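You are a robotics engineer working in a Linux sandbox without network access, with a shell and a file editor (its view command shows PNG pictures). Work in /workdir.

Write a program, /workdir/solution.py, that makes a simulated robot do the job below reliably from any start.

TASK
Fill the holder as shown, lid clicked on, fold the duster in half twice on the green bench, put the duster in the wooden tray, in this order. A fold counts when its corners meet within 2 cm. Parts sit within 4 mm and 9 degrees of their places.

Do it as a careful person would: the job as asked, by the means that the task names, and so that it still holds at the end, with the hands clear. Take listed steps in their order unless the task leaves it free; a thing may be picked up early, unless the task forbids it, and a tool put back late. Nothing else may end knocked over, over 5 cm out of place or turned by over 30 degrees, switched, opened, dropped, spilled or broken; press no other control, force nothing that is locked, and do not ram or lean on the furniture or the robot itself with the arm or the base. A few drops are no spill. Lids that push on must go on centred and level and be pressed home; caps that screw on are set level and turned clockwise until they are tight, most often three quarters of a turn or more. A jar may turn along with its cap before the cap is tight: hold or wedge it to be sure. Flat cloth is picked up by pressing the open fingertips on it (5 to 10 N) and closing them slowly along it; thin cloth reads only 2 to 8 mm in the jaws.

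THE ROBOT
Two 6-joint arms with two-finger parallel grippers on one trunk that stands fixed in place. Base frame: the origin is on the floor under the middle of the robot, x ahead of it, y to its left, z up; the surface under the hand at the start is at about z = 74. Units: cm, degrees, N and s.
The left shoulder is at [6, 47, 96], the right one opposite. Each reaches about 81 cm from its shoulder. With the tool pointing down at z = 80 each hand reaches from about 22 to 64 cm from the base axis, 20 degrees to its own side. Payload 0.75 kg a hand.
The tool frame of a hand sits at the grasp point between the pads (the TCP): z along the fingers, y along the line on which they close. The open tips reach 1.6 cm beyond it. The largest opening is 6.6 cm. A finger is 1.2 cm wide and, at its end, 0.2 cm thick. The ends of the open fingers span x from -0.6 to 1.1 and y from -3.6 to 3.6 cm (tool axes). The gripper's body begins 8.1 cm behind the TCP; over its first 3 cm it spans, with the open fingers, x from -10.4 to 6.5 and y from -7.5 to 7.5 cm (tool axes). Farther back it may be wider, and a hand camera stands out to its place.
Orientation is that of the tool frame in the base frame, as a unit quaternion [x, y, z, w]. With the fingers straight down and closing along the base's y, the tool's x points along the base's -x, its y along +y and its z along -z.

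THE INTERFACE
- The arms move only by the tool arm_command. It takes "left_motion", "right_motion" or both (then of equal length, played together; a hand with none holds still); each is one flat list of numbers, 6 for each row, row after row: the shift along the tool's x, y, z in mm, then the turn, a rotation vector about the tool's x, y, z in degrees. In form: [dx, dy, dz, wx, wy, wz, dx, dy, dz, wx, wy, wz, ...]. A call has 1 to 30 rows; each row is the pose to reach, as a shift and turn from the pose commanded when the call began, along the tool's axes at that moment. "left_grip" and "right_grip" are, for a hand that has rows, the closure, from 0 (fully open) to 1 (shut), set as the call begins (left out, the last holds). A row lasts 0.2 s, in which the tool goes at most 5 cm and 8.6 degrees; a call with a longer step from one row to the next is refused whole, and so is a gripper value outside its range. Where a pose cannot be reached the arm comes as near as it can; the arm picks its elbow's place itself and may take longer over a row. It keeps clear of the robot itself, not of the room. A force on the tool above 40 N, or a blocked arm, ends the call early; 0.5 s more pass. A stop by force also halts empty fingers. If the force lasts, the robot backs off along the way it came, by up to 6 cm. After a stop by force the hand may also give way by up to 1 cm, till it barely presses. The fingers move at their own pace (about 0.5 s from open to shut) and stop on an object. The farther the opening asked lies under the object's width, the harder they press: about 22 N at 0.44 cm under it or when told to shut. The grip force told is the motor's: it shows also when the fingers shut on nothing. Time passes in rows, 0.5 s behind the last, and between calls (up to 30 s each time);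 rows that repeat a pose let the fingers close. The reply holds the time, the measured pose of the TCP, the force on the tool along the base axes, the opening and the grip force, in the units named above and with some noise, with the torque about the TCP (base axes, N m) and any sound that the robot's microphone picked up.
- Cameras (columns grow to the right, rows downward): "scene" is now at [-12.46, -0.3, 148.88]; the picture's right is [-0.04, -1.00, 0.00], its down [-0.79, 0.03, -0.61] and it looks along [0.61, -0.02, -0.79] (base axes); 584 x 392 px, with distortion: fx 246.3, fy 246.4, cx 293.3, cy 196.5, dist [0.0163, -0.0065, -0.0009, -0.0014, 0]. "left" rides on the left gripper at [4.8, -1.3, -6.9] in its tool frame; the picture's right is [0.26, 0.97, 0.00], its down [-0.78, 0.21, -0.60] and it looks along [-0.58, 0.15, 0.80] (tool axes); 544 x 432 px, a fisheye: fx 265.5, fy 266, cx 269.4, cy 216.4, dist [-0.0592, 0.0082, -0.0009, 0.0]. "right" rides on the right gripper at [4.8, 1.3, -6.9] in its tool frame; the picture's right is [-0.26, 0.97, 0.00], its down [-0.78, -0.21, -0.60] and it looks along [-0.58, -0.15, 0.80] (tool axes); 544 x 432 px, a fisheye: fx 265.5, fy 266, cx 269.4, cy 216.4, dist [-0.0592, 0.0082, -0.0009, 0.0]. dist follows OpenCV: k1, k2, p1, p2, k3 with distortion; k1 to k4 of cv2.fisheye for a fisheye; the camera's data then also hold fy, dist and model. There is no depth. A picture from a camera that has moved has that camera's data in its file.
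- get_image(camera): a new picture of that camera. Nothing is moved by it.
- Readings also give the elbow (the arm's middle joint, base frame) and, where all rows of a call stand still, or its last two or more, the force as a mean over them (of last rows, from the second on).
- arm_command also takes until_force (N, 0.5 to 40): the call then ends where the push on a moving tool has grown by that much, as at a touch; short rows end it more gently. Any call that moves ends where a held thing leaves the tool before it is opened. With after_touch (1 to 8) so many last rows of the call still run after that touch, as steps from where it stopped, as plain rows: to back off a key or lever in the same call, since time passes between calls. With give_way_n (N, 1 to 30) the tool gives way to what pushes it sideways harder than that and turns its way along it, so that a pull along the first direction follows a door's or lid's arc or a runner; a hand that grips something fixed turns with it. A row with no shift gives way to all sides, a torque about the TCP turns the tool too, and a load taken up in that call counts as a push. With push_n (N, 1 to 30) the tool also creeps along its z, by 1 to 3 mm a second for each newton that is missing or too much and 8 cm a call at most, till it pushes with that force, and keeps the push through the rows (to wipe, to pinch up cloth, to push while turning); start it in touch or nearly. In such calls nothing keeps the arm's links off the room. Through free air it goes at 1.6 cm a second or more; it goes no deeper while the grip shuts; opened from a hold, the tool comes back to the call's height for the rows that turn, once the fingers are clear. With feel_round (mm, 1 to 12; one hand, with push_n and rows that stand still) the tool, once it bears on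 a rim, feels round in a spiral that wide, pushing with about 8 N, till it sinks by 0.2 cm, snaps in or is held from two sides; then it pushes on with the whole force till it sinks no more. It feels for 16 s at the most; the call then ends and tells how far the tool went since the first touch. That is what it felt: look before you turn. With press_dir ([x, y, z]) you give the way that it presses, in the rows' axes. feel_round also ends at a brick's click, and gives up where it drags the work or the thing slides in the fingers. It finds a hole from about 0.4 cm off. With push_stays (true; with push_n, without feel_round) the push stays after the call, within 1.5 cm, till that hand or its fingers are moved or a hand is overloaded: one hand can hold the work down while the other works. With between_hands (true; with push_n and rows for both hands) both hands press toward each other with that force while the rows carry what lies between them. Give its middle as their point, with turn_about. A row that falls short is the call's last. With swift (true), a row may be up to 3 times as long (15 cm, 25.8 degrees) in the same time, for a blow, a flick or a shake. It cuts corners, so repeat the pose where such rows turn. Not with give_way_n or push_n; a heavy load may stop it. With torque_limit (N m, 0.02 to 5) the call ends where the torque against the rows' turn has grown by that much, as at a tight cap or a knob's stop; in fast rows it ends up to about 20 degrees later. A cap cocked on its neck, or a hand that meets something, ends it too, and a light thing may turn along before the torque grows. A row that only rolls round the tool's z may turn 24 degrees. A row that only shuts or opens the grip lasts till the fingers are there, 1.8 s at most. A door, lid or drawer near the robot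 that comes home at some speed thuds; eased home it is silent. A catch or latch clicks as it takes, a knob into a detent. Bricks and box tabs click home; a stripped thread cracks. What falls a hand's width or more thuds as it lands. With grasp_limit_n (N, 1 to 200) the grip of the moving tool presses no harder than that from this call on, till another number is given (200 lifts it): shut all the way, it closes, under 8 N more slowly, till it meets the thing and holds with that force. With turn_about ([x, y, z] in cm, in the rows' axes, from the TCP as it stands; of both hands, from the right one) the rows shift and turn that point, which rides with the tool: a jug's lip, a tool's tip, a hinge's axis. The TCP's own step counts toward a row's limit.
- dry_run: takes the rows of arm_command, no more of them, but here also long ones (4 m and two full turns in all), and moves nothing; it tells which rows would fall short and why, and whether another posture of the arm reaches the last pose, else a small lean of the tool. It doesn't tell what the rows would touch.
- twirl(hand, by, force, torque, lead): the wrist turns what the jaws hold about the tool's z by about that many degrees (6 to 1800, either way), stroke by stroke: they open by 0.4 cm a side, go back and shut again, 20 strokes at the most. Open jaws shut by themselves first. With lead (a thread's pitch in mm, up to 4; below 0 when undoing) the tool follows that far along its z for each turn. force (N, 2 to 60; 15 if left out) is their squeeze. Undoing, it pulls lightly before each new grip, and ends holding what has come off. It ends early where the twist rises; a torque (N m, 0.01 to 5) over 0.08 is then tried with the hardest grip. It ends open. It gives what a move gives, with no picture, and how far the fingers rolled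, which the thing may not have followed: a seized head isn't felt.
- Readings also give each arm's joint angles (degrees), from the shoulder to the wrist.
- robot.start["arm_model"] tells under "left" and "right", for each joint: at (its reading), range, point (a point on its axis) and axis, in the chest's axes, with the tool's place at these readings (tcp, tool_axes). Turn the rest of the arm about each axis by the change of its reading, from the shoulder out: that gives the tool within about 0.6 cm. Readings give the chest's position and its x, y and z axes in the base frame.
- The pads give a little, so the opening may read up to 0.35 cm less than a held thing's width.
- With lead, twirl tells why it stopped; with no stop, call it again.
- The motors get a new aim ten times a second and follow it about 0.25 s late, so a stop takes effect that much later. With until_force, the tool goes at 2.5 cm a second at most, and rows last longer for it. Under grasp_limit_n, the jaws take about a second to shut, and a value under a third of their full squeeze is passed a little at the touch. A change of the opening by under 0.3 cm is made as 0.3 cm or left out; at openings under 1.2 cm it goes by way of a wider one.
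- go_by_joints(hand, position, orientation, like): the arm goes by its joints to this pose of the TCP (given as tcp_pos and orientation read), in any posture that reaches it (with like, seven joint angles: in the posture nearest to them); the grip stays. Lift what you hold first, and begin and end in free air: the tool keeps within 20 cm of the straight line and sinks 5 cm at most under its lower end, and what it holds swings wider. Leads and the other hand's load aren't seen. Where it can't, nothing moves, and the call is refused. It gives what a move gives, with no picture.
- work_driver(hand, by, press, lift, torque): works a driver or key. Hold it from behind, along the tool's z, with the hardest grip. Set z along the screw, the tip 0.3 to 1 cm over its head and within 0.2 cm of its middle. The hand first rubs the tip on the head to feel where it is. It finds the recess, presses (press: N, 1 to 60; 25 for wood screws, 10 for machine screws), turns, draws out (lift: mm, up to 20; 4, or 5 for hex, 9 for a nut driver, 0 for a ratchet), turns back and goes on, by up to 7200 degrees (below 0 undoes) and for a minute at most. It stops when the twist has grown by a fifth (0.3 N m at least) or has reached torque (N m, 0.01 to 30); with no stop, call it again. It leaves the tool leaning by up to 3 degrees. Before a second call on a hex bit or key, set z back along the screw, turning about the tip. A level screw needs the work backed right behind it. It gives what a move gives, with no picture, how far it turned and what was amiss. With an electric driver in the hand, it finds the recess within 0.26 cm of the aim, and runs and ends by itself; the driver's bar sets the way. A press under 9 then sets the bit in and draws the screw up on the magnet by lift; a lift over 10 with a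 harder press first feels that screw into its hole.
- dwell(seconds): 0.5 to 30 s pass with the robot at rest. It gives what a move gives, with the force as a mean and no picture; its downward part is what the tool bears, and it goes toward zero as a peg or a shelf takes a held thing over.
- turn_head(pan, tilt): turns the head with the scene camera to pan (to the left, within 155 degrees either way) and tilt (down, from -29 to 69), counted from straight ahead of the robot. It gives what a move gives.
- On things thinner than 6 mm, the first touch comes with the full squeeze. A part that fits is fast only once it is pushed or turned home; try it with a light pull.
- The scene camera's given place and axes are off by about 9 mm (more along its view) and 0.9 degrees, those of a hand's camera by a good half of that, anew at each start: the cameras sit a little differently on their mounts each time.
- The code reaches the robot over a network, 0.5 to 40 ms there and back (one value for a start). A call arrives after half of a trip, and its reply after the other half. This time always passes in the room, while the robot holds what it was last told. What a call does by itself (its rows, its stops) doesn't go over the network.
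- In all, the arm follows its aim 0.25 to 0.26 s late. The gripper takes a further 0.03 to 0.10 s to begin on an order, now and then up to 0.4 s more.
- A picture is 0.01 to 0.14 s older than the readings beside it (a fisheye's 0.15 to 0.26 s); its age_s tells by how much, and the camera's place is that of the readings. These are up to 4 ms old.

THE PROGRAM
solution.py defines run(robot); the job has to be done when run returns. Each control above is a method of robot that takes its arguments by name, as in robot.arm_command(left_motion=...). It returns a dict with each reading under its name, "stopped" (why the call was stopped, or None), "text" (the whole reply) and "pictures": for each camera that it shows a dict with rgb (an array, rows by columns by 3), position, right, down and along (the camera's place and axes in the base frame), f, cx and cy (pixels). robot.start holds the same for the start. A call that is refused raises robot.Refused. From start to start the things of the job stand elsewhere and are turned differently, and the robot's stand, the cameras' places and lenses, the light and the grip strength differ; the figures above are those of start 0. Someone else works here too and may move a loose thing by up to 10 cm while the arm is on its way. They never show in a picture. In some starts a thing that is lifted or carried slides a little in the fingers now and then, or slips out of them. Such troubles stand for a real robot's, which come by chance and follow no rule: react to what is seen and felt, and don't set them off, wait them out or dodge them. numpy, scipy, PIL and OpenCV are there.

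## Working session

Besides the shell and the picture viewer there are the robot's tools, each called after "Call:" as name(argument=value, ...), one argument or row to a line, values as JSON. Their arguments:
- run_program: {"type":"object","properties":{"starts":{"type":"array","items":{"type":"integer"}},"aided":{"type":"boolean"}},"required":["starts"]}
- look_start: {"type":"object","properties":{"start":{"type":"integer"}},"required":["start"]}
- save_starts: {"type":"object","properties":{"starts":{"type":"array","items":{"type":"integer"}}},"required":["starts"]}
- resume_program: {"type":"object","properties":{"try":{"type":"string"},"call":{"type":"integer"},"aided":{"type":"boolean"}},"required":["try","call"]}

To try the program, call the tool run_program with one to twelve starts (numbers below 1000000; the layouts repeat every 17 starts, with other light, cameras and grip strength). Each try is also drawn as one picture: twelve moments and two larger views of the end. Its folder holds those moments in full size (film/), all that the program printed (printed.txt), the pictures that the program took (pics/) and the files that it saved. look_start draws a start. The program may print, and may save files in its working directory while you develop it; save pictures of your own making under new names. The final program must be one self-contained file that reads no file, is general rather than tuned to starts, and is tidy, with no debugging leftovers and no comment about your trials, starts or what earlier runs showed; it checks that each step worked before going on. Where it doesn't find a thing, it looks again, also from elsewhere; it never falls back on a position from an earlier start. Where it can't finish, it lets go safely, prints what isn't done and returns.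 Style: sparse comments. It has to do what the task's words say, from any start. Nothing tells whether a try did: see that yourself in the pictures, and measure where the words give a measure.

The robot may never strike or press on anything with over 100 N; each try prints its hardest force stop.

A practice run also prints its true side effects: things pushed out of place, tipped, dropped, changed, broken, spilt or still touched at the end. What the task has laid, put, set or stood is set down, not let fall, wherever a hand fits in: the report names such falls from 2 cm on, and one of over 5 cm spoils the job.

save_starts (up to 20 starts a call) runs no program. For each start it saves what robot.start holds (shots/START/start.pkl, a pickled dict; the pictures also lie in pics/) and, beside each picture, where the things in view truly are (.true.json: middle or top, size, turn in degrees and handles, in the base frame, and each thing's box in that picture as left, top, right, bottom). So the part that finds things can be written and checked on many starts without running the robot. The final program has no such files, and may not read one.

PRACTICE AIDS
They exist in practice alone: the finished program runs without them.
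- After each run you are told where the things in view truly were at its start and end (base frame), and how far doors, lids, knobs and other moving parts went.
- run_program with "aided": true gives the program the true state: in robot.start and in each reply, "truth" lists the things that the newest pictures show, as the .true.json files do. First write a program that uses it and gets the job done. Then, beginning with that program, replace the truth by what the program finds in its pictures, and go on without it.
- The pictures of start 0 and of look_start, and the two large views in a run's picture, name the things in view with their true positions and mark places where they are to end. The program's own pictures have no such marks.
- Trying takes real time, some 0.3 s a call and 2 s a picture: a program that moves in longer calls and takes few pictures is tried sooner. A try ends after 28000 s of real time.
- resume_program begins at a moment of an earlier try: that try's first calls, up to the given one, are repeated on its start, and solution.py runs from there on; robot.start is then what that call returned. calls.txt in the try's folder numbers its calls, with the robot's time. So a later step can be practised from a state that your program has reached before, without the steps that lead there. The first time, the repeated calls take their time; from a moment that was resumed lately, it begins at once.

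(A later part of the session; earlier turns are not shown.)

```bash
cd /workdir; cat src/cell.py src/main.py src/dev.py
```

```text
# ---------------------------------------------------------------- the bench and what stands on it

HEADROOM = 89.5


def lattice(xs, ys, zs, spacing=1.1):
    axes = [np.linspace(low, high, 1 + int(np.ceil((high - low) / spacing))) for low, high in (xs, ys)]
    return np.array(np.meshgrid(*axes, zs)).reshape(3, -1).T


def hand_points(width):
    """Points over the gripper, its camera and the wrist, in the tool frame."""
    levels = [row[2] for row in FINGER][::-1]
    xs, ys = (np.array([row[i] for row in FINGER])[::-1] for i in (0, 1))
    finger = np.array([[x, y + width / 2, z] for z in np.arange(TIP, -6.6, -0.68)
                       for x in np.linspace(*(np.interp(z, levels, column) for column in xs.T), 4)
                       for y in (np.interp(z, levels, column) for column in ys.T)])
    rail, lens = lattice((-1.8, 1.9), (-7.7, 7.7), [-7.1, -9.9]), lattice((4, 6.5), (-3, 3), [-6.6])
    bracket, box = lattice((-3.6, -2.5), (-2.6, 2.6), [-8.1]), lattice((-10.8, -5), (-2.7, 2.7), [-9.3])
    return np.vstack([finger, finger * (1, -1, 1), rail, lens, bracket, box, lattice((-11.5, 4), (-3, 3), [-12, -18], 3)])


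def off_trunk(points):
    return np.maximum(points[:, 0] - 18, points[:, 2] - 83.5).min()


def lying(part, spot, yaw, tilt=90):
    """The part over spot, tipped with its top toward yaw."""
    R = turn([0, 0, yaw]) @ turn([0, tilt, 0])
    middle = part.radius * abs(R[2, 0]) + part.height / 2 * abs(R[2, 2])
    return Pose(spot + middle * UP - part.height / 2 * R[:, 2], R)


def is_lying(pose):
    return pose.R[2, 2] < 0.7


class Cell:
    """What the robot knows of the bench, and the moves that keep clear of it."""

    def __init__(self, robot):
        self.robot = robot
        self.rig = Rig(robot)
        self.holder, self.tray, self.leaflet = Holder(), Tray(), Leaflet()
        self.parts = make_parts()
        self.seated = []
        self.survey = None

    def bodies(self, *without):
        return [body for body in (self.holder, self.tray, self.leaflet, *self.parts)
                if body.pose is not None and body not in without]

    def clutter(self):
        return self.bodies(self.holder, self.tray, self.leaflet)

    def look(self, arm=None):
        camera = arm.side if arm else "scene"
        view = View(self.robot.get_image(camera=camera)["pictures"][camera], arm)
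        if self.survey and not arm:
            view.pose = self.survey.head_pose(view)
        return view

    def clearance(self, poses, points, *without):
        spots = np.concatenate([pose(points) for pose in poses])
        gaps = [body.depth_outside(body.pose.inverse()(spots)).min() for body in self.bodies(*without)]
        return min([off_trunk(spots)] + gaps)

    def leg(self, arm, q, goal, points, load, floor):
        """A joint path from q up, across and down, at the lowest height over floor that clears everything."""
        start = arm.forward(q + arm.offsets)
        for height in np.arange(max(floor, min(start.p[2], goal.p[2])), 108, 1.0):
            up, over = (pose.at_height(max(height, pose.p[2])) for pose in (start, goal))
            first, last = arm.posture(up, q) if height > start.p[2] else q, arm.posture(over)
            if first is None or last is None:
                continue
            poses = [arm.forward(first + (last - first) * s + arm.offsets) for s in np.linspace(0, 1, 33)]
            far, spin = 32 * np.max([a.gap(b) for a, b in zip(poses, poses[1:])], 0)
            n = int(np.ceil(max(far / 3.5, spin / 6.5, np.abs(last - first).max() / 6, 1)))
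            low = min(pose(points)[:, 2].min() for pose in poses)
            if low > max(BENCH + 1.2, floor - 3.5) and self.clearance(poses, points, load) > 1.3:
                rise = arm.joint_path(line(start, up), q) if height > start.p[2] + 0.3 else []
                fall = arm.joint_path(line(over, goal), last) if height > goal.p[2] + 0.3 else []
                return rise + [first + (last - first) * i / n for i in range(n + 1)] + fall

    def route(self, arm, goal, load, floor):
        """The direct way to goal, else one by a place nearer to the shoulder, where the arm can rise higher."""
        points = hand_points(arm.width)
        if load:
            points = np.r_[points, load.held(load.solid())]
        path = self.leg(arm, arm.q, goal, points, load, floor)
        for end, yaw in [(end, yaw) for yaw in (0, 35, -35, 70, -70) for end in (goal, arm.pose)]:
            if path:
                return path
            via = end.shifted(11 * turn([0, 0, yaw]) @ unit((arm.shoulder - end.p) * (1, 1, 0)))
            if arm.posture(via) is not None and self.clearance(line(via.at_height(100), via, 1.5), points, load) > 1.3:
                first = self.leg(arm, arm.q, via, points, load, floor)
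                second = first and self.leg(arm, first[-1], goal, points, load, floor)
                path = second and first + second
        raise NoWay(f"the {arm.side} hand has no clear way to {goal.p.round(1)}")

    def travel(self, arm, goal, load=None, floor=HEADROOM, **options):
        return self.rig.play({arm: self.route(arm, goal, load, floor)}, **options)

    def carry(self, arm, goal, load):
        """Takes the load to goal slowly and low, round the other things rather than over them."""
        points, last = np.r_[hand_points(arm.width), load.held(load.solid())], arm.posture(goal)
        shares, ways = np.linspace(0, 1, 21), []
        for bulge in (0, 5, -5, 10, -10, 15, -15) if last is not None else ():
            aside = bulge * unit(np.cross(UP, goal.p - arm.pose.p))
            poses = [arm.forward(arm.q + (last - arm.q) * s + arm.offsets).shifted(np.sin(np.pi * s) * aside) for s in shares]
            heights = np.array([self.lowest(pose, points, load) for pose in poses])
            heights = maximum_filter1d(np.maximum(heights, np.r_[arm.pose.p[2], 0 * shares[2:], goal.p[2]]), 3)
            places = np.array([pose.p for pose in poses])
            astray = np.maximum(0, 28 - places[:, 0]) + np.maximum(0, places[:, 1] - self.holder.pose.p[1] - 24)
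            ways.append(((heights + 3 * astray).mean() + 0.08 * abs(bulge), [pose.at_height(z) for pose, z in zip(poses, heights)]))
        for cost, way in sorted(ways, key=lambda pair: pair[0])[:3]:
            with suppress(NoWay):
                print("  carry", [round(c, 1) for c, _ in ways], (np.array([pose.p[2] for pose in way[::2]]) - arm.pose.p[2] + 1.5).round())
                return self.rig.follow(arm, way + [goal], step=1.6)
        return self.rig.play({arm: self.route(arm, goal, load, 0)})

    def lowest(self, pose, points, load):
        """The least height at which the tool and its load are clear of everything."""
        z = pose.p[2] + BENCH + 1.5 - pose(points)[:, 2].min()
        while z < 105 and self.clearance([pose.at_height(z)], points, load) < 1.5:
            z += 1.0
        return z

    def vantage(self, arm, spot, yaw=0.0, lean=0.0):
        """Moves to the nearest free pose to the one given, and takes a picture there."""
        back = unit((arm.shoulder - spot) * (1, 1, 0))
        for retreat in (0, 2, -2, 4, -4, 6, -6, 9, -9, 12, 16, 20):
            pose = Pose(spot + retreat * back, downward(yaw, lean))
            if arm.spans([pose], 1.5) and arm.posture(pose) is not None and self.clearance([pose], hand_points(OPEN)) > 2.5:
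                with suppress(NoWay):
                    self.travel(arm, pose)
                    break
        return self.look(arm)

    def park(self, *arms):
        for arm in arms:
            self.travel(arm, Pose([30, 1.1 * arm.shoulder[1], 102], downward()))

    # ------------------------------------------------------------ first looks

    def find_fixture(self, body, view, xs, ys, yaws):
        others = self.bodies(body)
        score, pose = search(body, [view], xs, ys, [turn([0, 0, yaw]) for yaw in yaws], others=others)
        pose = search_near(body, [view], pose, 1.5, 0.5, range(-6, 7, 2), others)[1]
        fits = [Fit(body, [view], pose, [2, 2, 1.5, 1, 1, 5], reaches) for reaches in ((8, 6, 4, 3, 2, 1.5), (4, 3, 2, 1.5))]
        fit = max(fits, key=lambda fit: fit.support)
        print(body.name, round(score, 2), round(fit.support, 2), fit.pose.p)
        if score > 0.1 and fit.support > 0.5:
            body.pose = standing(*view.on_plane(fit.pose.p, BENCH)[:2], heading(fit.pose.R[:, 0]))

    def review_tray(self, view):
        """Looks for the tray anew if the view doesn't show it where it stood."""
        tray, offsets = self.tray, np.arange(-12, 13, 1.5)
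        support = Fit(tray, [view], tray.pose, [0.4] * 6, (3, 2, 1.5)).support
        print("  tray", support)
        if support < 0.45:
            self.find_fixture(tray, view, tray.pose.p[0] + offsets, tray.pose.p[1] + offsets, range(-45, 45, 9))

    def take_stock(self):
        rig = self.rig
        unsure = [arm for arm in rig.arms if not find_eye(View(self.robot.start["pictures"][arm.side], arm))]
        self.park(*rig.arms)
        for arm in unsure:
            find_eye(self.look(arm))
        self.survey = Survey(rig.arms)
        for pan, tilt in ((0, 48), (15, 42), (-15, 55)):
            rig.call("turn_head", pan=pan, tilt=tilt)
            view = self.look()
            if self.holder.pose is None:
                self.find_fixture(self.holder, view, np.arange(30, 76), np.arange(-5, 66), range(-40, 41, 10))
            if self.tray.pose is None:
                self.find_fixture(self.tray, view, np.arange(28, 76, 1.5), np.arange(-72, 10, 1.5), range(-45, 45, 9))
            if self.leaflet.pose is None:
                self.find_fixture(self.leaflet, view, np.arange(45, 105, 1.5), np.arange(-10, 70, 2), range(-36, 37, 6))
            for landmark in self.bodies(self.leaflet):
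                self.survey.sight(view, landmark)
            if self.holder.pose and self.tray.pose:
                return view
        raise Trouble("the holder or the tray is not to be seen")

    def calibrate(self, arm, own, other):
        """Learns the arm's errors from looks at its own landmark and at the other arm's."""
        views, seen = [], 0
        for landmark, stations in (own, other):
            for x, y, z, yaw, lean in stations:
                views.append(self.vantage(arm, landmark.pose.p + (x, y, z), yaw, lean))
                if self.survey.sight(views[-1], landmark, rough=seen < 3):
                    seen += 1
                    self.survey.solve()
            if seen < 3:
                raise Trouble(f"the {arm.side} hand's camera can't make out the {landmark.name}")
        print(arm.side, seen, arm.offsets, self.survey.sizes.round(1))
        for view in views:
            view.refresh()
        return views

    # ------------------------------------------------------------ loose parts

    def refine(self, part, views, guess, rough=False, tilt=0.4):
        """How well the views bear out the part near guess, and its pose there (None if they don't)."""
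        others = self.bodies(part, self.leaflet)
        fallen = is_lying(guess)
        spread = [0.5, 0.5, 0.17 + tilt / 14, tilt, tilt, 4 if fallen or part.symmetry else 0.01]
        yaws = (-8, -4, 0, 4, 8) if fallen and rough else (0,)
        score, pose = search_near(part, views, guess, 0.6, 0.15, yaws, [o for o in others if o in self.parts])
        yaws = range(-45, 45, 15) if part.symmetry and rough and not fallen else (0,)
        starts = [guess] + [spun(part, pose, yaw) for yaw in yaws]
        reaches = (8, 6, 5, 3, 2, 2) if tilt > 10 else (5, 3, 2, 2)
        fit = best_fit(Fit(part, views, start, spread, reaches, others, part.height / 2 * UP) for start in starts)
        print("  refine", part.name, score, fit.support, fit.expected, fit.pose.p, fit.pose.R[:, 2] if fallen or tilt > 1 else heading(fit.pose.R[:, 0]))
        borne_out = score > 0 and fit.support > 0.4 and score + fit.support > 0.8 or score > -0.2 and fit.support > 0.6 and not rough
        return (score + fit.support, fit.pose) if borne_out else (0, None)

    def sightings(self, part, views):
        """Merits and poses of what could be the part: standing, tipped on something, or fallen over."""
        holder = self.holder
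        x, y, _ = holder.pose.p
        spots = lattice((max(20, x - 40), x + 20), (y - 38, y + 34), [BENCH], 0.7)
        spots[holder.depth_outside(holder.pose.inverse()(spots + UP)) < 0, 2] += holder.height
        others = self.bodies(holder, self.leaflet)
        for other in others:
            spots = spots[other.depth_outside(other.pose.inverse()(spots + 0.6 * UP)) > 0.6 * part.radius]
        scores = appearance(part, np.eye(3), spots, views)[0]
        likeliest = Pose(spots[scores.argmax()])
        for _ in range(3):
            spot = spots[scores.argmax()]
            scores[np.linalg.norm(spots - spot, axis=1) < 4] = -1
            yield self.refine(part, views, Pose(spot), True)
        yield self.refine(part, views, likeliest.shifted(0.5 * UP), True, 15)
        bare = np.mean([sample(view.ground * view.free, view.project(spots + part.radius * UP)) for view in views], 0)
        guesses = []
        for yaw, tilt in [(yaw, 90) for yaw in range(0, 360, 12)] + [(0, 180)] * (part.name == "tin"):
            pose = lying(part, 0, yaw, tilt)
            feet = spots[bare < 0.5] + pose.p
            scores = appearance(part, pose.R, feet, views, others)[0]
            guesses.append((-scores.max(), Pose(feet[scores.argmax()], pose.R)))
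        for _, guess in sorted(guesses, key=lambda pair: pair[0])[:3] if part.height > part.radius else ():
            yield self.refine(part, views, guess, True, 6)

    def locate(self, part, views):
        """Looks for the part on the bench and on the holder, and tells whether it is sure of it."""
        best, found, part.pose = 0, None, None
        for merit, pose in self.sightings(part, views):
            if merit > best:
                best, found = merit, pose
            if best > 1.25:
                break
        if found and part.symmetry and is_lying(found) and part.last_seen is not None:
            # A stick's ends look alike; its foot is the one nearer to where it stood.
            found = min(found, spun(part, found, 180), key=lambda pose: np.linalg.norm(pose.p - part.last_seen))
        if found:
            part.pose, part.last_seen = found, found.p
        return best > 1.1

    def missing(self, parts, view):
        """Those of the parts that ought to show in the view, but don't."""
        gone = []
        for part in parts:
            others = [other for other in self.bodies(part) if other in self.parts]
            share = appearance(part, part.pose.R, part.pose.p[None], [view], others)[1][0]
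            score = search_near(part, [view], part.pose, 0.6, 0.3, others=others)[0]
            print("    review", part.name, share, score) if share > 0.3 and score < 0.3 else None
            if share > 0.4 and score < 0.0:
                gone.append(part)
        return gone


# ---------------------------------------------------------------- the job

# Where a hand looks from: x, y and z from the landmark, yaw and lean.
RIGHT_AT_TRAY = [(-4, 0, 26, 0, -10), (-4, 10, 22, -40, 0), (-4, -10, 22, 40, 0), (0, 4, 20, -90, 0), (-16, 0, 16, 0, 15), (-4, 18, 16, -80, 20)]
RIGHT_AT_HOLDER = [(-8, -24, 16, 80, 25), (-16, -20, 18, 50, 25)]
LEFT_AT_HOLDER = OVERVIEW + [(-2, -4, 17, 80, 0), (-4, 4, 17, -60, 0)]
LEFT_AT_TRAY = [(-8, 30, 18, -80, 25)]


def prepare(cell):
    rig = cell.rig
    cell.take_stock()
    cell.calibrate(rig.right, (cell.tray, RIGHT_AT_TRAY), (cell.holder, RIGHT_AT_HOLDER))
    cell.park(rig.right)
    return cell.calibrate(rig.left, (cell.holder, LEFT_AT_HOLDER), (cell.tray, LEFT_AT_TRAY))[:len(LEFT_AT_HOLDER)]


def work(cell, steps):
    """Does the job and strikes each step off the list."""
    Filler(cell).fill(prepare(cell))
    steps.pop(0)
    cell.park(cell.rig.left)
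    folder = Folder(cell)
    folder.fold_twice()
    steps.pop(0)
    folder.stow()
    steps.pop(0)


def give_up(cell):
    """Lowers what a hand still holds till it touches, lets go and draws the hands back."""
    rig = cell.rig
    for arm in rig.arms:
        with suppress(Trouble):
            if arm.squeeze > 5 and arm.width > 0.08:
                rig.go(arm, arm.pose.at_height(BENCH + TIP), step=0.5, until_force=6)
            rig.grip(arm, OPEN)
            cell.park(arm)


def run(robot):
    cell = Cell(robot)
    steps = ["filling the holder", "folding the duster", "putting the duster in the tray"]
    try:
        work(cell, steps)
    except (Trouble, ValueError) as trouble:
        print(f"Not done: {', '.join(steps)} ({trouble}).")
        give_up(cell)


# ---- development only
import pickle, time
STATE = ''
np.set_printoptions(precision=2, suppress=True, linewidth=200)


class Spy:
    def __init__(self, robot):
        self._r = robot; self.start = robot.start; self.Refused = robot.Refused
        self.state = None; self.log = []; self.truth = {}; self.n = 0; self.note(robot.start)

    def note(self, r):
        for t in r.get("truth") or []:
            self.truth[t["name"] + ("_top" if "top" in t else "")] = t

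    def __getattr__(self, name):
        def f(**kw):
            r = getattr(self._r, name)(**kw); self.n += 1
            self.note(r)
            self.log.append((name, kw, {k: v for k, v in r.items() if k != "text"}))
            extra = {k: v for k, v in r.items() if v is not None and not k.startswith(("stops so far", "stopped in", "left_", "right_", "chest", "head", "left j", "right j")) and k not in ("t", "text", "truth", "pictures", "taken")}
            if extra: print("   #%d" % self.n, str(extra).replace("the force on the tool changed by as much as was asked", "touch").split("; the commanded")[0].replace("{'stopped': ", ""), extra.get("heard", ""))
            return r
        return f

    def save(self):
        pickle.dump(dict(start=self.start, log=self.log, state=self.state), open("log.pkl", "wb"))


import builtins
def print(*a, **k):
    with open("debug.txt", "a") as f: builtins.print(*[round(float(x), 2) if isinstance(x, (float, np.floating)) else x for x in a], file=f)
    if a and str(a[0]).startswith(("TROUBLE", "Not done", "Done")): builtins.print(*a)


NAMES = {'tin': 'polish tin', 'lid': 'red lid', 'bottle': 'lemon oil bottle', 'brush': 'round wax brush', 'pale stick': 'pale filler stick', 'dark stick': 'dark filler stick'}


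def DEV(f, part):
    T = f.cell.robot.truth
    if NAMES[part.name] not in T or "green bench_top" not in T: return "#%d" % f.cell.robot.n
    t = T[NAMES[part.name]]; b = T["green bench_top"]["top"]
    x, y, _ = Holder.sockets.get(part.name, Holder.sockets["tin"])
    return "#%d true %s tilt %s" % (f.cell.robot.n, np.array(t["centre"]) - [b[0] - 10 + x, b[1] + 34 + y, 74 + part.height / 2], t.get("tilt"))


def dump_state(cell, name="state.pkl"):
    P = lambda p: None if p is None else (p.p, p.R)
    r = cell.rig.call("dwell", seconds=0.5)
    pickle.dump(dict(start=cell.robot.state["start"] if cell.robot.state else cell.robot.start, t=r["t"], key=r["left_tcp_pos"] + r["right_tcp_pos"], n=cell.robot.n, x=cell.survey.x,
                     arms=[(a.offsets, P(a.eye), a.lag) for a in cell.rig.arms],
                     bodies=[P(b.pose) for b in (cell.holder, cell.tray, cell.leaflet, *cell.parts)]), open(name, "wb"))
    print("state", name, cell.robot.n)


def load_state(spy, S=None):
    import glob
    now = spy.start
    if S is None and STATE: S = pickle.load(open("/workdir/states/%s.pkl" % STATE, "rb"))
    if S is None:
        all = [pickle.load(open(f, "rb")) for f in glob.glob("/workdir/states/*.pkl")]
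        S = min(all, key=lambda S: abs(S["t"] - now["t"]) + np.abs(np.array(S["key"]) - (now["left_tcp_pos"] + now["right_tcp_pos"])).sum())
    spy.start = S["start"]; spy.state = S
    cell = Cell(spy)
    cell.survey = Survey(cell.rig.arms); cell.survey.x = S["x"]
    for a, (o, e, lag) in zip(cell.rig.arms, S["arms"]):
        a.offsets, a.eye, a.lag = o, Pose(*e), lag
        a.read(now)
    for b, p in zip((cell.holder, cell.tray, cell.leaflet, *cell.parts), S["bodies"]):
        b.pose = p and Pose(*p)
    spy.start = now
    return cell


def SNAP(f, tag, cams):
    spy = f.cell.robot
    if "duster" not in spy.truth: return print(spy.n, tag, 'w', f.left.width, f.right.width)
    if not tag.startswith("outline"):
        for c in cams or ("scene",): spy.get_image(camera=c)
    d = spy.truth["duster"]; C = np.array(d["own_corners"]); D = np.linalg.norm(C[:, None] - C, axis=2); Q = C - C[3]
    S = lambda v: ' '.join('%.1f' % a for a in v).replace('-0.0', '0').replace('0.0', '0')
    w = ('w', f.left.width, f.right.width) if tag[:3] in 'pin han gri' else ()
    if D.max() > 20:
        return print(spy.n, tag, 'c3', S(C[3][:2]), 'c0', S(Q[0, :2]), 'c1-2', S((C[1] - C[2])[:2]), 'c2', S(Q[2, :2]), *w)
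    if tag != 'hanging': Q = Q @ turn([0, 0, 0 if C[3, 1] > -8 and tag[0] != '(' else heading(C.mean(0) - d['centre']) - 135])
    print(spy.n, tag, 'c3', S(C[3][:2]), 'x', S(Q[:3, 0]), 'y', S(Q[:3, 1]), *(('z', S(Q[:3, 2])) if np.abs(Q[:, 2]).max() > 0.45 else ()), 'ALL %.1f' % D.max(), *w)


def DESC(hands):
    return [(round(heading(-t.R[:, 0])), round(np.degrees(np.arcsin(-t.R[2, 0])))) for t in hands.values()]
```

```bash
cd /workdir; cat src/fill.py
```

```text
# ---------------------------------------------------------------- filling the holder

FLOOR = 1.0
LID_SEAT = 3.2
CONTACT = np.array([0.3, 0.0, TIP - 0.4])
# The opening that a grip on each part reads, and how high above its foot it can be gripped, best first.
GRIPS = {"tin": (5.1, [3.1, 1.4]), "lid": (5.6, [0.8, 0.4]), "bottle": (3.5, [4.8, 3.0, 1.2]), "brush": (2.15, [7.3, 3.6]),
         "pale stick": (1.5, [5.4, 3.1, 0.8]), "dark stick": (1.5, [5.4, 3.1, 0.8])}
LEANS = [0] + [sign * angle for angle in (12, 22, 30, 38, 45, 52, 60) for sign in (1, -1)]
ROLLS = [sign * angle for angle in (90, 70, 110, 55, 125, 45, 135) for sign in (1, -1)]
OVERVIEW = [(-8, 0, 26, 0, -20), (-10, 12, 22, -20, -10), (-20, 0, 20, 0, 0), (-10, -12, 22, 20, -10)]
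FURTHER_OUT = [(-20, -18, 18, 0, -10), (-14, -24, 22, 60, -10), (-8, 18, 18, 30, -10), (-2, 18, 22, 30, 15)]


def opening(part, releasing=False):
    return min(OPEN, GRIPS[part.name][0] + (0.7 if releasing and part.symmetry else 1.8))


def grasp(part, pose, grip):
    """The tool's pose for a grip, given in the part's frame, on the part at pose."""
    return (pose @ grip).shifted(max(0.0, 1.05 - part.radius) * is_lying(pose) * UP)


def backed_off(part, tool, share=1.0):
    """The tool drawn back from its grip till it is clear of the part."""
    return tool.shifted(-share * (part.height - GRIPS[part.name][1][0] + 2.5) * tool.R[:, 2])


def holding(part, pose, rise):
    """The tool pose that holds the part at rise above pose."""
    return pose.shifted(rise * UP) @ part.held.inverse()


class Filler:
    def __init__(self, cell):
        self.cell, self.rig, self.arm = cell, cell.rig, cell.rig.left
        self.tin, self.lid = cell.parts[:2]
        self.loose = list(cell.parts)
        self.views, self.placed, self.carrying, self.taken = [], None, False, self.tin

    def seat(self, part, holder, entering=False):
        """The part's place; a stick enters tipped a little, which keeps the fingers off the brush."""
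        if part is self.lid:
            return holder @ self.cell.holder.pose.inverse() @ self.tin.pose.shifted(LID_SEAT * UP)
        x, y, _ = Holder.sockets[part.name]
        return holder @ Pose([x, y, FLOOR], turn([3.0 if entering and part.symmetry else 0, 0, 0]))

    # ------------------------------------------------------------ planning

    @cache
    def best_grip(self, part, pose, width, level, lean, liked):
        """The room left and the tool in the part's frame, for the best grip at pose with this level and lean."""
        points, choices = hand_points(width), [(-9, -9, None)]
        beneath = self.tin if part is self.lid and self.tin not in self.loose and pose.p[2] > BENCH + 3 else None
        for axes in (downward(yaw, lean) for yaw in range(0, 360, 90 if part.symmetry else 10)):
            grip = Pose(level * UP - axes @ CONTACT, axes)
            tool = grasp(part, pose, grip)
            clear = backed_off(part, tool)
            if abs(tool.R[2, 1]) > (0.25 if part.symmetry else 0.09) or tool.R[2, 2] > -0.3:
                continue
            if all(self.arm.posture(step, easy=True) is not None for step in (tool, tool.shifted(4 * UP), clear.at_height(HEADROOM))):
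                way = [tool, tool.shifted(3.5 * UP)] + line(tool, clear, 1.3) + line(clear, clear.at_height(HEADROOM), 2.0)
                room = min(self.cell.clearance(way, points, part, beneath), 4 * (tool(points)[:, 2].min() - BENCH) + 0.3)
                choices.append((min(room, 1.2) - abs(wrap(heading(tool.R[:, 1]) - 90 - liked)) / 300, room, grip))
        return max(choices, key=lambda choice: choice[0])[1:]

    def plan(self, part, start, goal):
        """The grip and the part's spin at the goal, leaning no more than need be."""
        levels = GRIPS[part.name][1]
        best, choice = 0.1, None
        for lean, level in itertools.product(ROLLS, levels) if is_lying(goal) else itertools.product(LEANS, levels[:1]):
            room, taking = self.best_grip(part, start, opening(part), level, lean, 40)
            if room > best:
                spare, leaving = self.best_grip(part, goal, opening(part, True), level, lean, heading(self.cell.holder.pose.R[:, 1]))
                if min(room, spare + 0.4) > best:
                    best, choice = min(room, spare + 0.4), (taking, Pose(R=leaving.R @ taking.R.T))
                    print("  plan", level, lean, spare, room, heading(-(start.R @ taking.R)[:, 0]), heading(-leaving.R[:, 0]))
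            if best > 0.55:
                break
        return choice

    def free_spots(self, part):
        """Places on the bare bench, well inside the arm's reach, the roomiest first."""
        spots = lattice((26, 60), self.cell.holder.pose.p[1] + np.array([-20, 23]), [BENCH], 2.0)
        spots = spots[np.abs(np.linalg.norm((spots - self.arm.shoulder)[:, :2], axis=1) - 43) < 9]
        around = spots[:, None] + 5 * ring(12)[0]
        green = np.max([sample(view.likeness("green"), view.project(around)) for view in self.views], 0).mean(1)
        room = np.min([body.depth_outside(body.pose.inverse()(spots + UP)) for body in self.cell.bodies(part)], 0)
        merit = np.minimum(room, 14) - 30 * (1 - green)
        for _ in range(3):
            if merit.max() > 3:
                spot = spots[merit.argmax()]
                merit[np.linalg.norm(spots - spot, axis=1) < 8] = 0
                yield spot

    def staging(self, part, seat=None):
        """A pose on the bench that the part can be brought to, and on to its seat from, and the plan to bring it there."""
        spots = list(self.free_spots(part))
        goals = [Pose(spot) for spot in spots]
        if is_lying(part.pose):
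            # A lid on its back is stood on its edge, past the tipping point.
            tilt = 70 if part is self.lid else 90
            goals += [lying(part, spot, heading(self.arm.shoulder - spot) + yaw, tilt) for yaw in (0, 45, -45, 90, -90) for spot in spots]
        for goal in goals:
            plan = self.plan(part, part.pose, goal)
            onward = [Pose(spot) for spot in spots] if is_lying(goal) else [seat]
            if plan and (not seat or part is self.lid and is_lying(goal) or any(self.plan(part, goal, pose) for pose in onward)):
                return goal, plan

    # ------------------------------------------------------------ seeing

    def find_parts(self, views):
        """Finds the loose parts in the views, and in more from further out if one is in doubt."""
        for stations in ([], FURTHER_OUT):
            self.views, self.placed, sure = views + self.overview(stations), None, True
            for view in self.views:
                view.discount(self.cell.holder)
            for part in self.loose:
                part.pose = None
            for part in self.loose:
                if part is self.loose[0] and self.sits(part, self.views):
                    self.placed = part
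                if part.pose is None:
                    sure &= self.cell.locate(part, self.views)
                if part is self.lid and part.pose and shows_rim(part, self.views):
                    self.placed, part.pose = None, part.pose @ lying(part, 0, 0, 180)
            if sure:
                return

    def overview(self, stations=OVERVIEW):
        return [self.cell.vantage(self.arm, self.cell.holder.pose.p + row[:3], *row[3:]) for row in stations]

    def holder_in(self, view):
        """Where the holder is as this view has it."""
        cell, known = self.cell, self.cell.holder.pose
        fit = Fit(cell.holder, [view], known, [0.3] * 6, (6, 4, 2.5, 2), cell.bodies(cell.holder, cell.leaflet),
                  known.inverse()(view.pose.p))
        return fit.pose if fit.support > 0.5 else known

    def measure(self, part):
        """Takes a picture, and from it how the part lies in the fingers if that has changed."""
        view = self.cell.look(self.arm)
        known, grip = view.tool @ part.held, part.held.inverse()(CONTACT)
        support = Fit(part, [view], known, [1e-3] * 6, (2,)).support
        if support < 0.75 * part.support:
            spread = [0.3] * 3 + [5] * 3
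            fit = best_fit(Fit(part, [view], known, spread, reaches, pivot=grip) for reaches in ((8, 5, 3, 2, 2), (4, 3, 2, 2)))
            print("    refit", support, fit.support, fit.expected)
            if fit.support > max(support + 0.15, 0.5) or part.support > 1:
                part.held, part.support = view.tool.inverse() @ fit.pose, fit.support
        part.pose = view.tool @ part.held
        print("  measure %.2f" % support, "held", part.held.p, (part.pose.R[:2, 2] * 57.3), DEV(self, part))
        return view

    def sits(self, part, views):
        """Whether the views show the part in its place; where they show it at its socket, that is taken as its pose."""
        cell = self.cell
        seat = self.seat(part, self.holder_in(views[0]) if len(views) == 1 else cell.holder.pose)
        spread = [0.3, 0.3, 0.5, 3, 3, 4 if part.symmetry else 0.01]
        others = cell.bodies(part, cell.leaflet)
        fit = best_fit(Fit(part, views, seat, spread, reaches, others) for reaches in ((8, 5, 3, 2, 2), (3, 2, 2)))
        score = appearance(part, fit.pose.R, fit.pose.p[None], views, [other for other in others if other in cell.parts[2:]])[0][0]
        miss = fit.pose.p - seat.p
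        print("  seated", part.name, fit.support, score, miss, fit.pose.R[:2, 2] * 57.3, DEV(self, part))
        if fit.support < 0.55 or score < -0.3:
            return False
        home = np.abs(miss).max() < 0.6 and fit.pose.R[2, 2] > 0.99
        part.pose = self.seat(part, cell.holder.pose).shifted(np.clip(miss, -0.12, 0.12) * (1, 1, 0)) if home else fit.pose
        return home

    # ------------------------------------------------------------ handling

    def check_hold(self, part, reply=None):
        part.last_seen = (self.arm.pose @ part.held).p
        if abs(self.arm.width - GRIPS[part.name][0]) > 0.35 or reply and reply["stopped"]:
            raise Setback(f"the {part.name} is not held as it should be")

    def let_go(self, part):
        arm, self.carrying = self.arm, False
        self.rig.grip(arm, max(opening(part, True), min(arm.width + 0.7, OPEN)))
        for goal in (backed_off(part, arm.pose), arm.pose.shifted(6 * UP + 2 * unit(arm.shoulder - arm.pose.p))):
            if arm.posture(goal, arm.q) is not None:
                return self.rig.go(arm, goal, step=1.5)

    def pick(self, part, grip, wary):
        cell, arm, rig = self.cell, self.arm, self.rig
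        self.taken = part
        rig.grip(arm, opening(part))
        cell.travel(arm, backed_off(part, grasp(part, part.pose, grip)).at_height(HEADROOM))
        for share in (0.85, 0.0, 0.0):
            view = cell.look(arm)
            view.discount(cell.holder)
            others = [other for other in self.loose if other is not part and other.pose]
            part.pose = cell.refine(part, [view], part.pose)[1]
            if part.pose is None or wary and cell.missing(others, view):
                raise Setback("the parts no longer stand where they stood")
            goal = backed_off(part, grasp(part, part.pose, grip), share)
            if rig.go(arm, goal, within=0.15, step=1.5, until_force=12)["stopped"]:
                raise Setback(f"the hand met something on its way to the {part.name}")
        rig.grip(arm, 0, grasp_limit_n=20)
        part.held, part.support = arm.pose.inverse() @ part.pose, np.inf
        print("  width", arm.width, "held", part.held.p)
        self.check_hold(part)
        self.carrying, rig.heard = True, ""
        self.check_hold(part, rig.go(arm, arm.pose.shifted(1.5 * UP), step=1.0))
        self.measure(part)

    def lower(self, part, pose):
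        """Lowers the part toward pose till it touches, and tells how far above it that is."""
        # The lid is only laid on here; it is pressed home with the fingertips.
        rise = 0.2 if part is self.lid and pose.p[2] > BENCH + 3 else -0.4
        self.rig.go(self.arm, holding(part, pose, rise), step=0.15, until_force=6)
        self.check_hold(part)
        return (self.arm.pose @ part.held).p[2] - pose.p[2]

    def set_down(self, part, pose):
        self.check_hold(part, self.cell.carry(self.arm, holding(part, pose, 2.0), part))
        self.measure(part)
        self.check_hold(part, self.rig.go(self.arm, holding(part, pose, 1.0), within=0.2))
        self.lower(part, pose)
        self.let_go(part)

    def free_hand(self, part):
        """Sets down what the hand still holds, on the bare bench if there is a way to it, and draws back."""
        arm = self.arm
        if self.carrying and arm.width > 0.5:
            held = arm.pose @ part.held
            for spot in self.free_spots(part):
                with suppress(Setback):
                    return self.set_down(part, held.shifted(spot - held.p + (held.p[2] - held(part.solid())[:, 2].min()) * UP))
            with suppress(NoWay):
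                self.rig.go(arm, arm.pose.at_height(BENCH + TIP), step=0.5, until_force=6)
        self.let_go(part)

    def insert(self, part, spin):
        cell, arm, rig = self.cell, self.arm, self.rig
        depth = self.tin.height - LID_SEAT if part is self.lid else Holder.height - FLOOR

        def see_seat():
            return self.seat(part, self.holder_in(self.measure(part)), True) @ spin

        self.check_hold(part, cell.carry(arm, holding(part, self.seat(part, cell.holder.pose, True) @ spin, depth + 2.0), part))
        for attempt in range(4):
            seat = see_seat()
            for tries in range(8):
                self.check_hold(part, rig.go(arm, holding(part, seat, depth + 0.45)))
                seat = see_seat()
                miss = part.pose.p - seat.p
                print("    off", miss)
                if np.hypot(*miss[:2]) < 0.1 + 0.015 * tries and miss[2] < depth + 0.75:
                    break
            if self.lower(part, seat) > 0.45:
                rig.push(arm, 6, 5, feel_round=4)
                print("  felt", (arm.pose @ part.held).p - seat.p, arm.force)
            if see_seat().p[2] + 0.45 > part.pose.p[2]:
                return self.let_go(part)
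            rig.go(arm, arm.pose.shifted(1.2 * UP))
        raise Setback(f"the {part.name} does not go in")

    def press_lid(self):
        """Presses on the lid's middle with the shut fingers till it clicks."""
        arm, rig = self.arm, self.rig
        grip = (self.plan(self.lid, self.lid.pose, self.lid.pose) or [None])[0] if arm.pose.p[2] > HEADROOM else None
        R = self.lid.pose.R @ grip.R if grip else arm.pose.R
        touch = Pose(self.lid.pose.p + self.lid.height * UP - R @ (CONTACT[0], 0, TIP), R)
        if grip:
            self.cell.travel(arm, touch.shifted(3.0 * UP))
        rig.grip(arm, 0)
        rig.go(arm, touch.shifted(1.2 * UP), within=0.2)
        rig.go(arm, touch.shifted(-0.6 * UP), step=0.15, until_force=6)
        for force in (14, 22, 30):
            rig.push(arm, force, 10)
            print("  pushed", force, arm.force, arm.pose.p - touch.p, DEV(self, self.lid))
            if "snap" in rig.heard:
                break
        rig.go(arm, touch.shifted(3.0 * UP), step=1.0)
        if "snap" not in rig.heard:
            raise Setback("the lid has not clicked on")

    def rearrange(self, part, seat, wary):
        """Sets the part down where it can be taken better, or else clears away one that stands in the hand's way."""
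        middle = part.pose(part.height / 2 * UP)
        near = [other for other in self.loose if other.pose and np.linalg.norm(other.pose.p - middle) < 15]
        for other in sorted(near, key=lambda other: (other is not part, np.linalg.norm(other.pose.p - middle))):
            staged = self.staging(other, seat if other is part else None)
            if staged:
                goal, (grip, spin) = staged
                print("  staging", other.name, goal.p, goal.R[:, 2])
                self.pick(other, grip, wary)
                return self.set_down(other, goal @ spin)

    def bring(self, part, wary):
        if part.pose is None:
            raise Setback(f"the {part.name} is not to be seen")
        seat = self.seat(part, self.cell.holder.pose, True)
        plan = None if is_lying(part.pose) else self.plan(part, part.pose, seat)
        if not plan:
            self.rearrange(part, seat, wary)
            raise Setback(f"the {part.name} is not placed so that the hand can take it")
        self.pick(part, plan[0], wary)
        self.insert(part, plan[1])
        if not self.sits(part, [self.cell.look(self.arm)]):
            raise Setback(f"the {part.name} is not in its place")

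    def install(self, part):
        for setbacks in range(10):
            print(part.name, "#", self.cell.robot.n)
            try:
                # A lid that lies on the tin but won't click is laid on anew at every other try.
                if self.placed is not part or part is self.lid and setbacks and not setbacks % 2:
                    self.bring(part, not setbacks)
                return self.press_lid() if part is self.lid else None
            except Setback as setback:
                print("  SETBACK", setback, "#", self.cell.robot.n, self.arm.width)
                self.free_hand(self.taken)
                if setbacks == 9:
                    raise
                self.rig.grip(self.arm, OPEN)
                part.pose = None
                self.find_parts(self.overview())

    def strays(self, views):
        """The parts that have left their sockets again."""
        for part in self.cell.parts[1:]:
            seat = part.pose
            if not self.sits(part, views):
                self.cell.locate(part, views)
                if part.pose and (is_lying(part.pose) or part.pose.p[2] < BENCH + 0.5):
                    yield part
                else:
                    part.pose = seat

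    def fill(self, views):
        for _ in range(2):
            self.find_parts(views)
            while self.loose:
                self.install(self.loose[0])
                self.loose.pop(0)
            views = self.overview()
            self.loose = list(self.strays(views))
            if not self.loose:
                return
        raise Trouble(f"the {self.loose[0].name} does not stay in its place")
```

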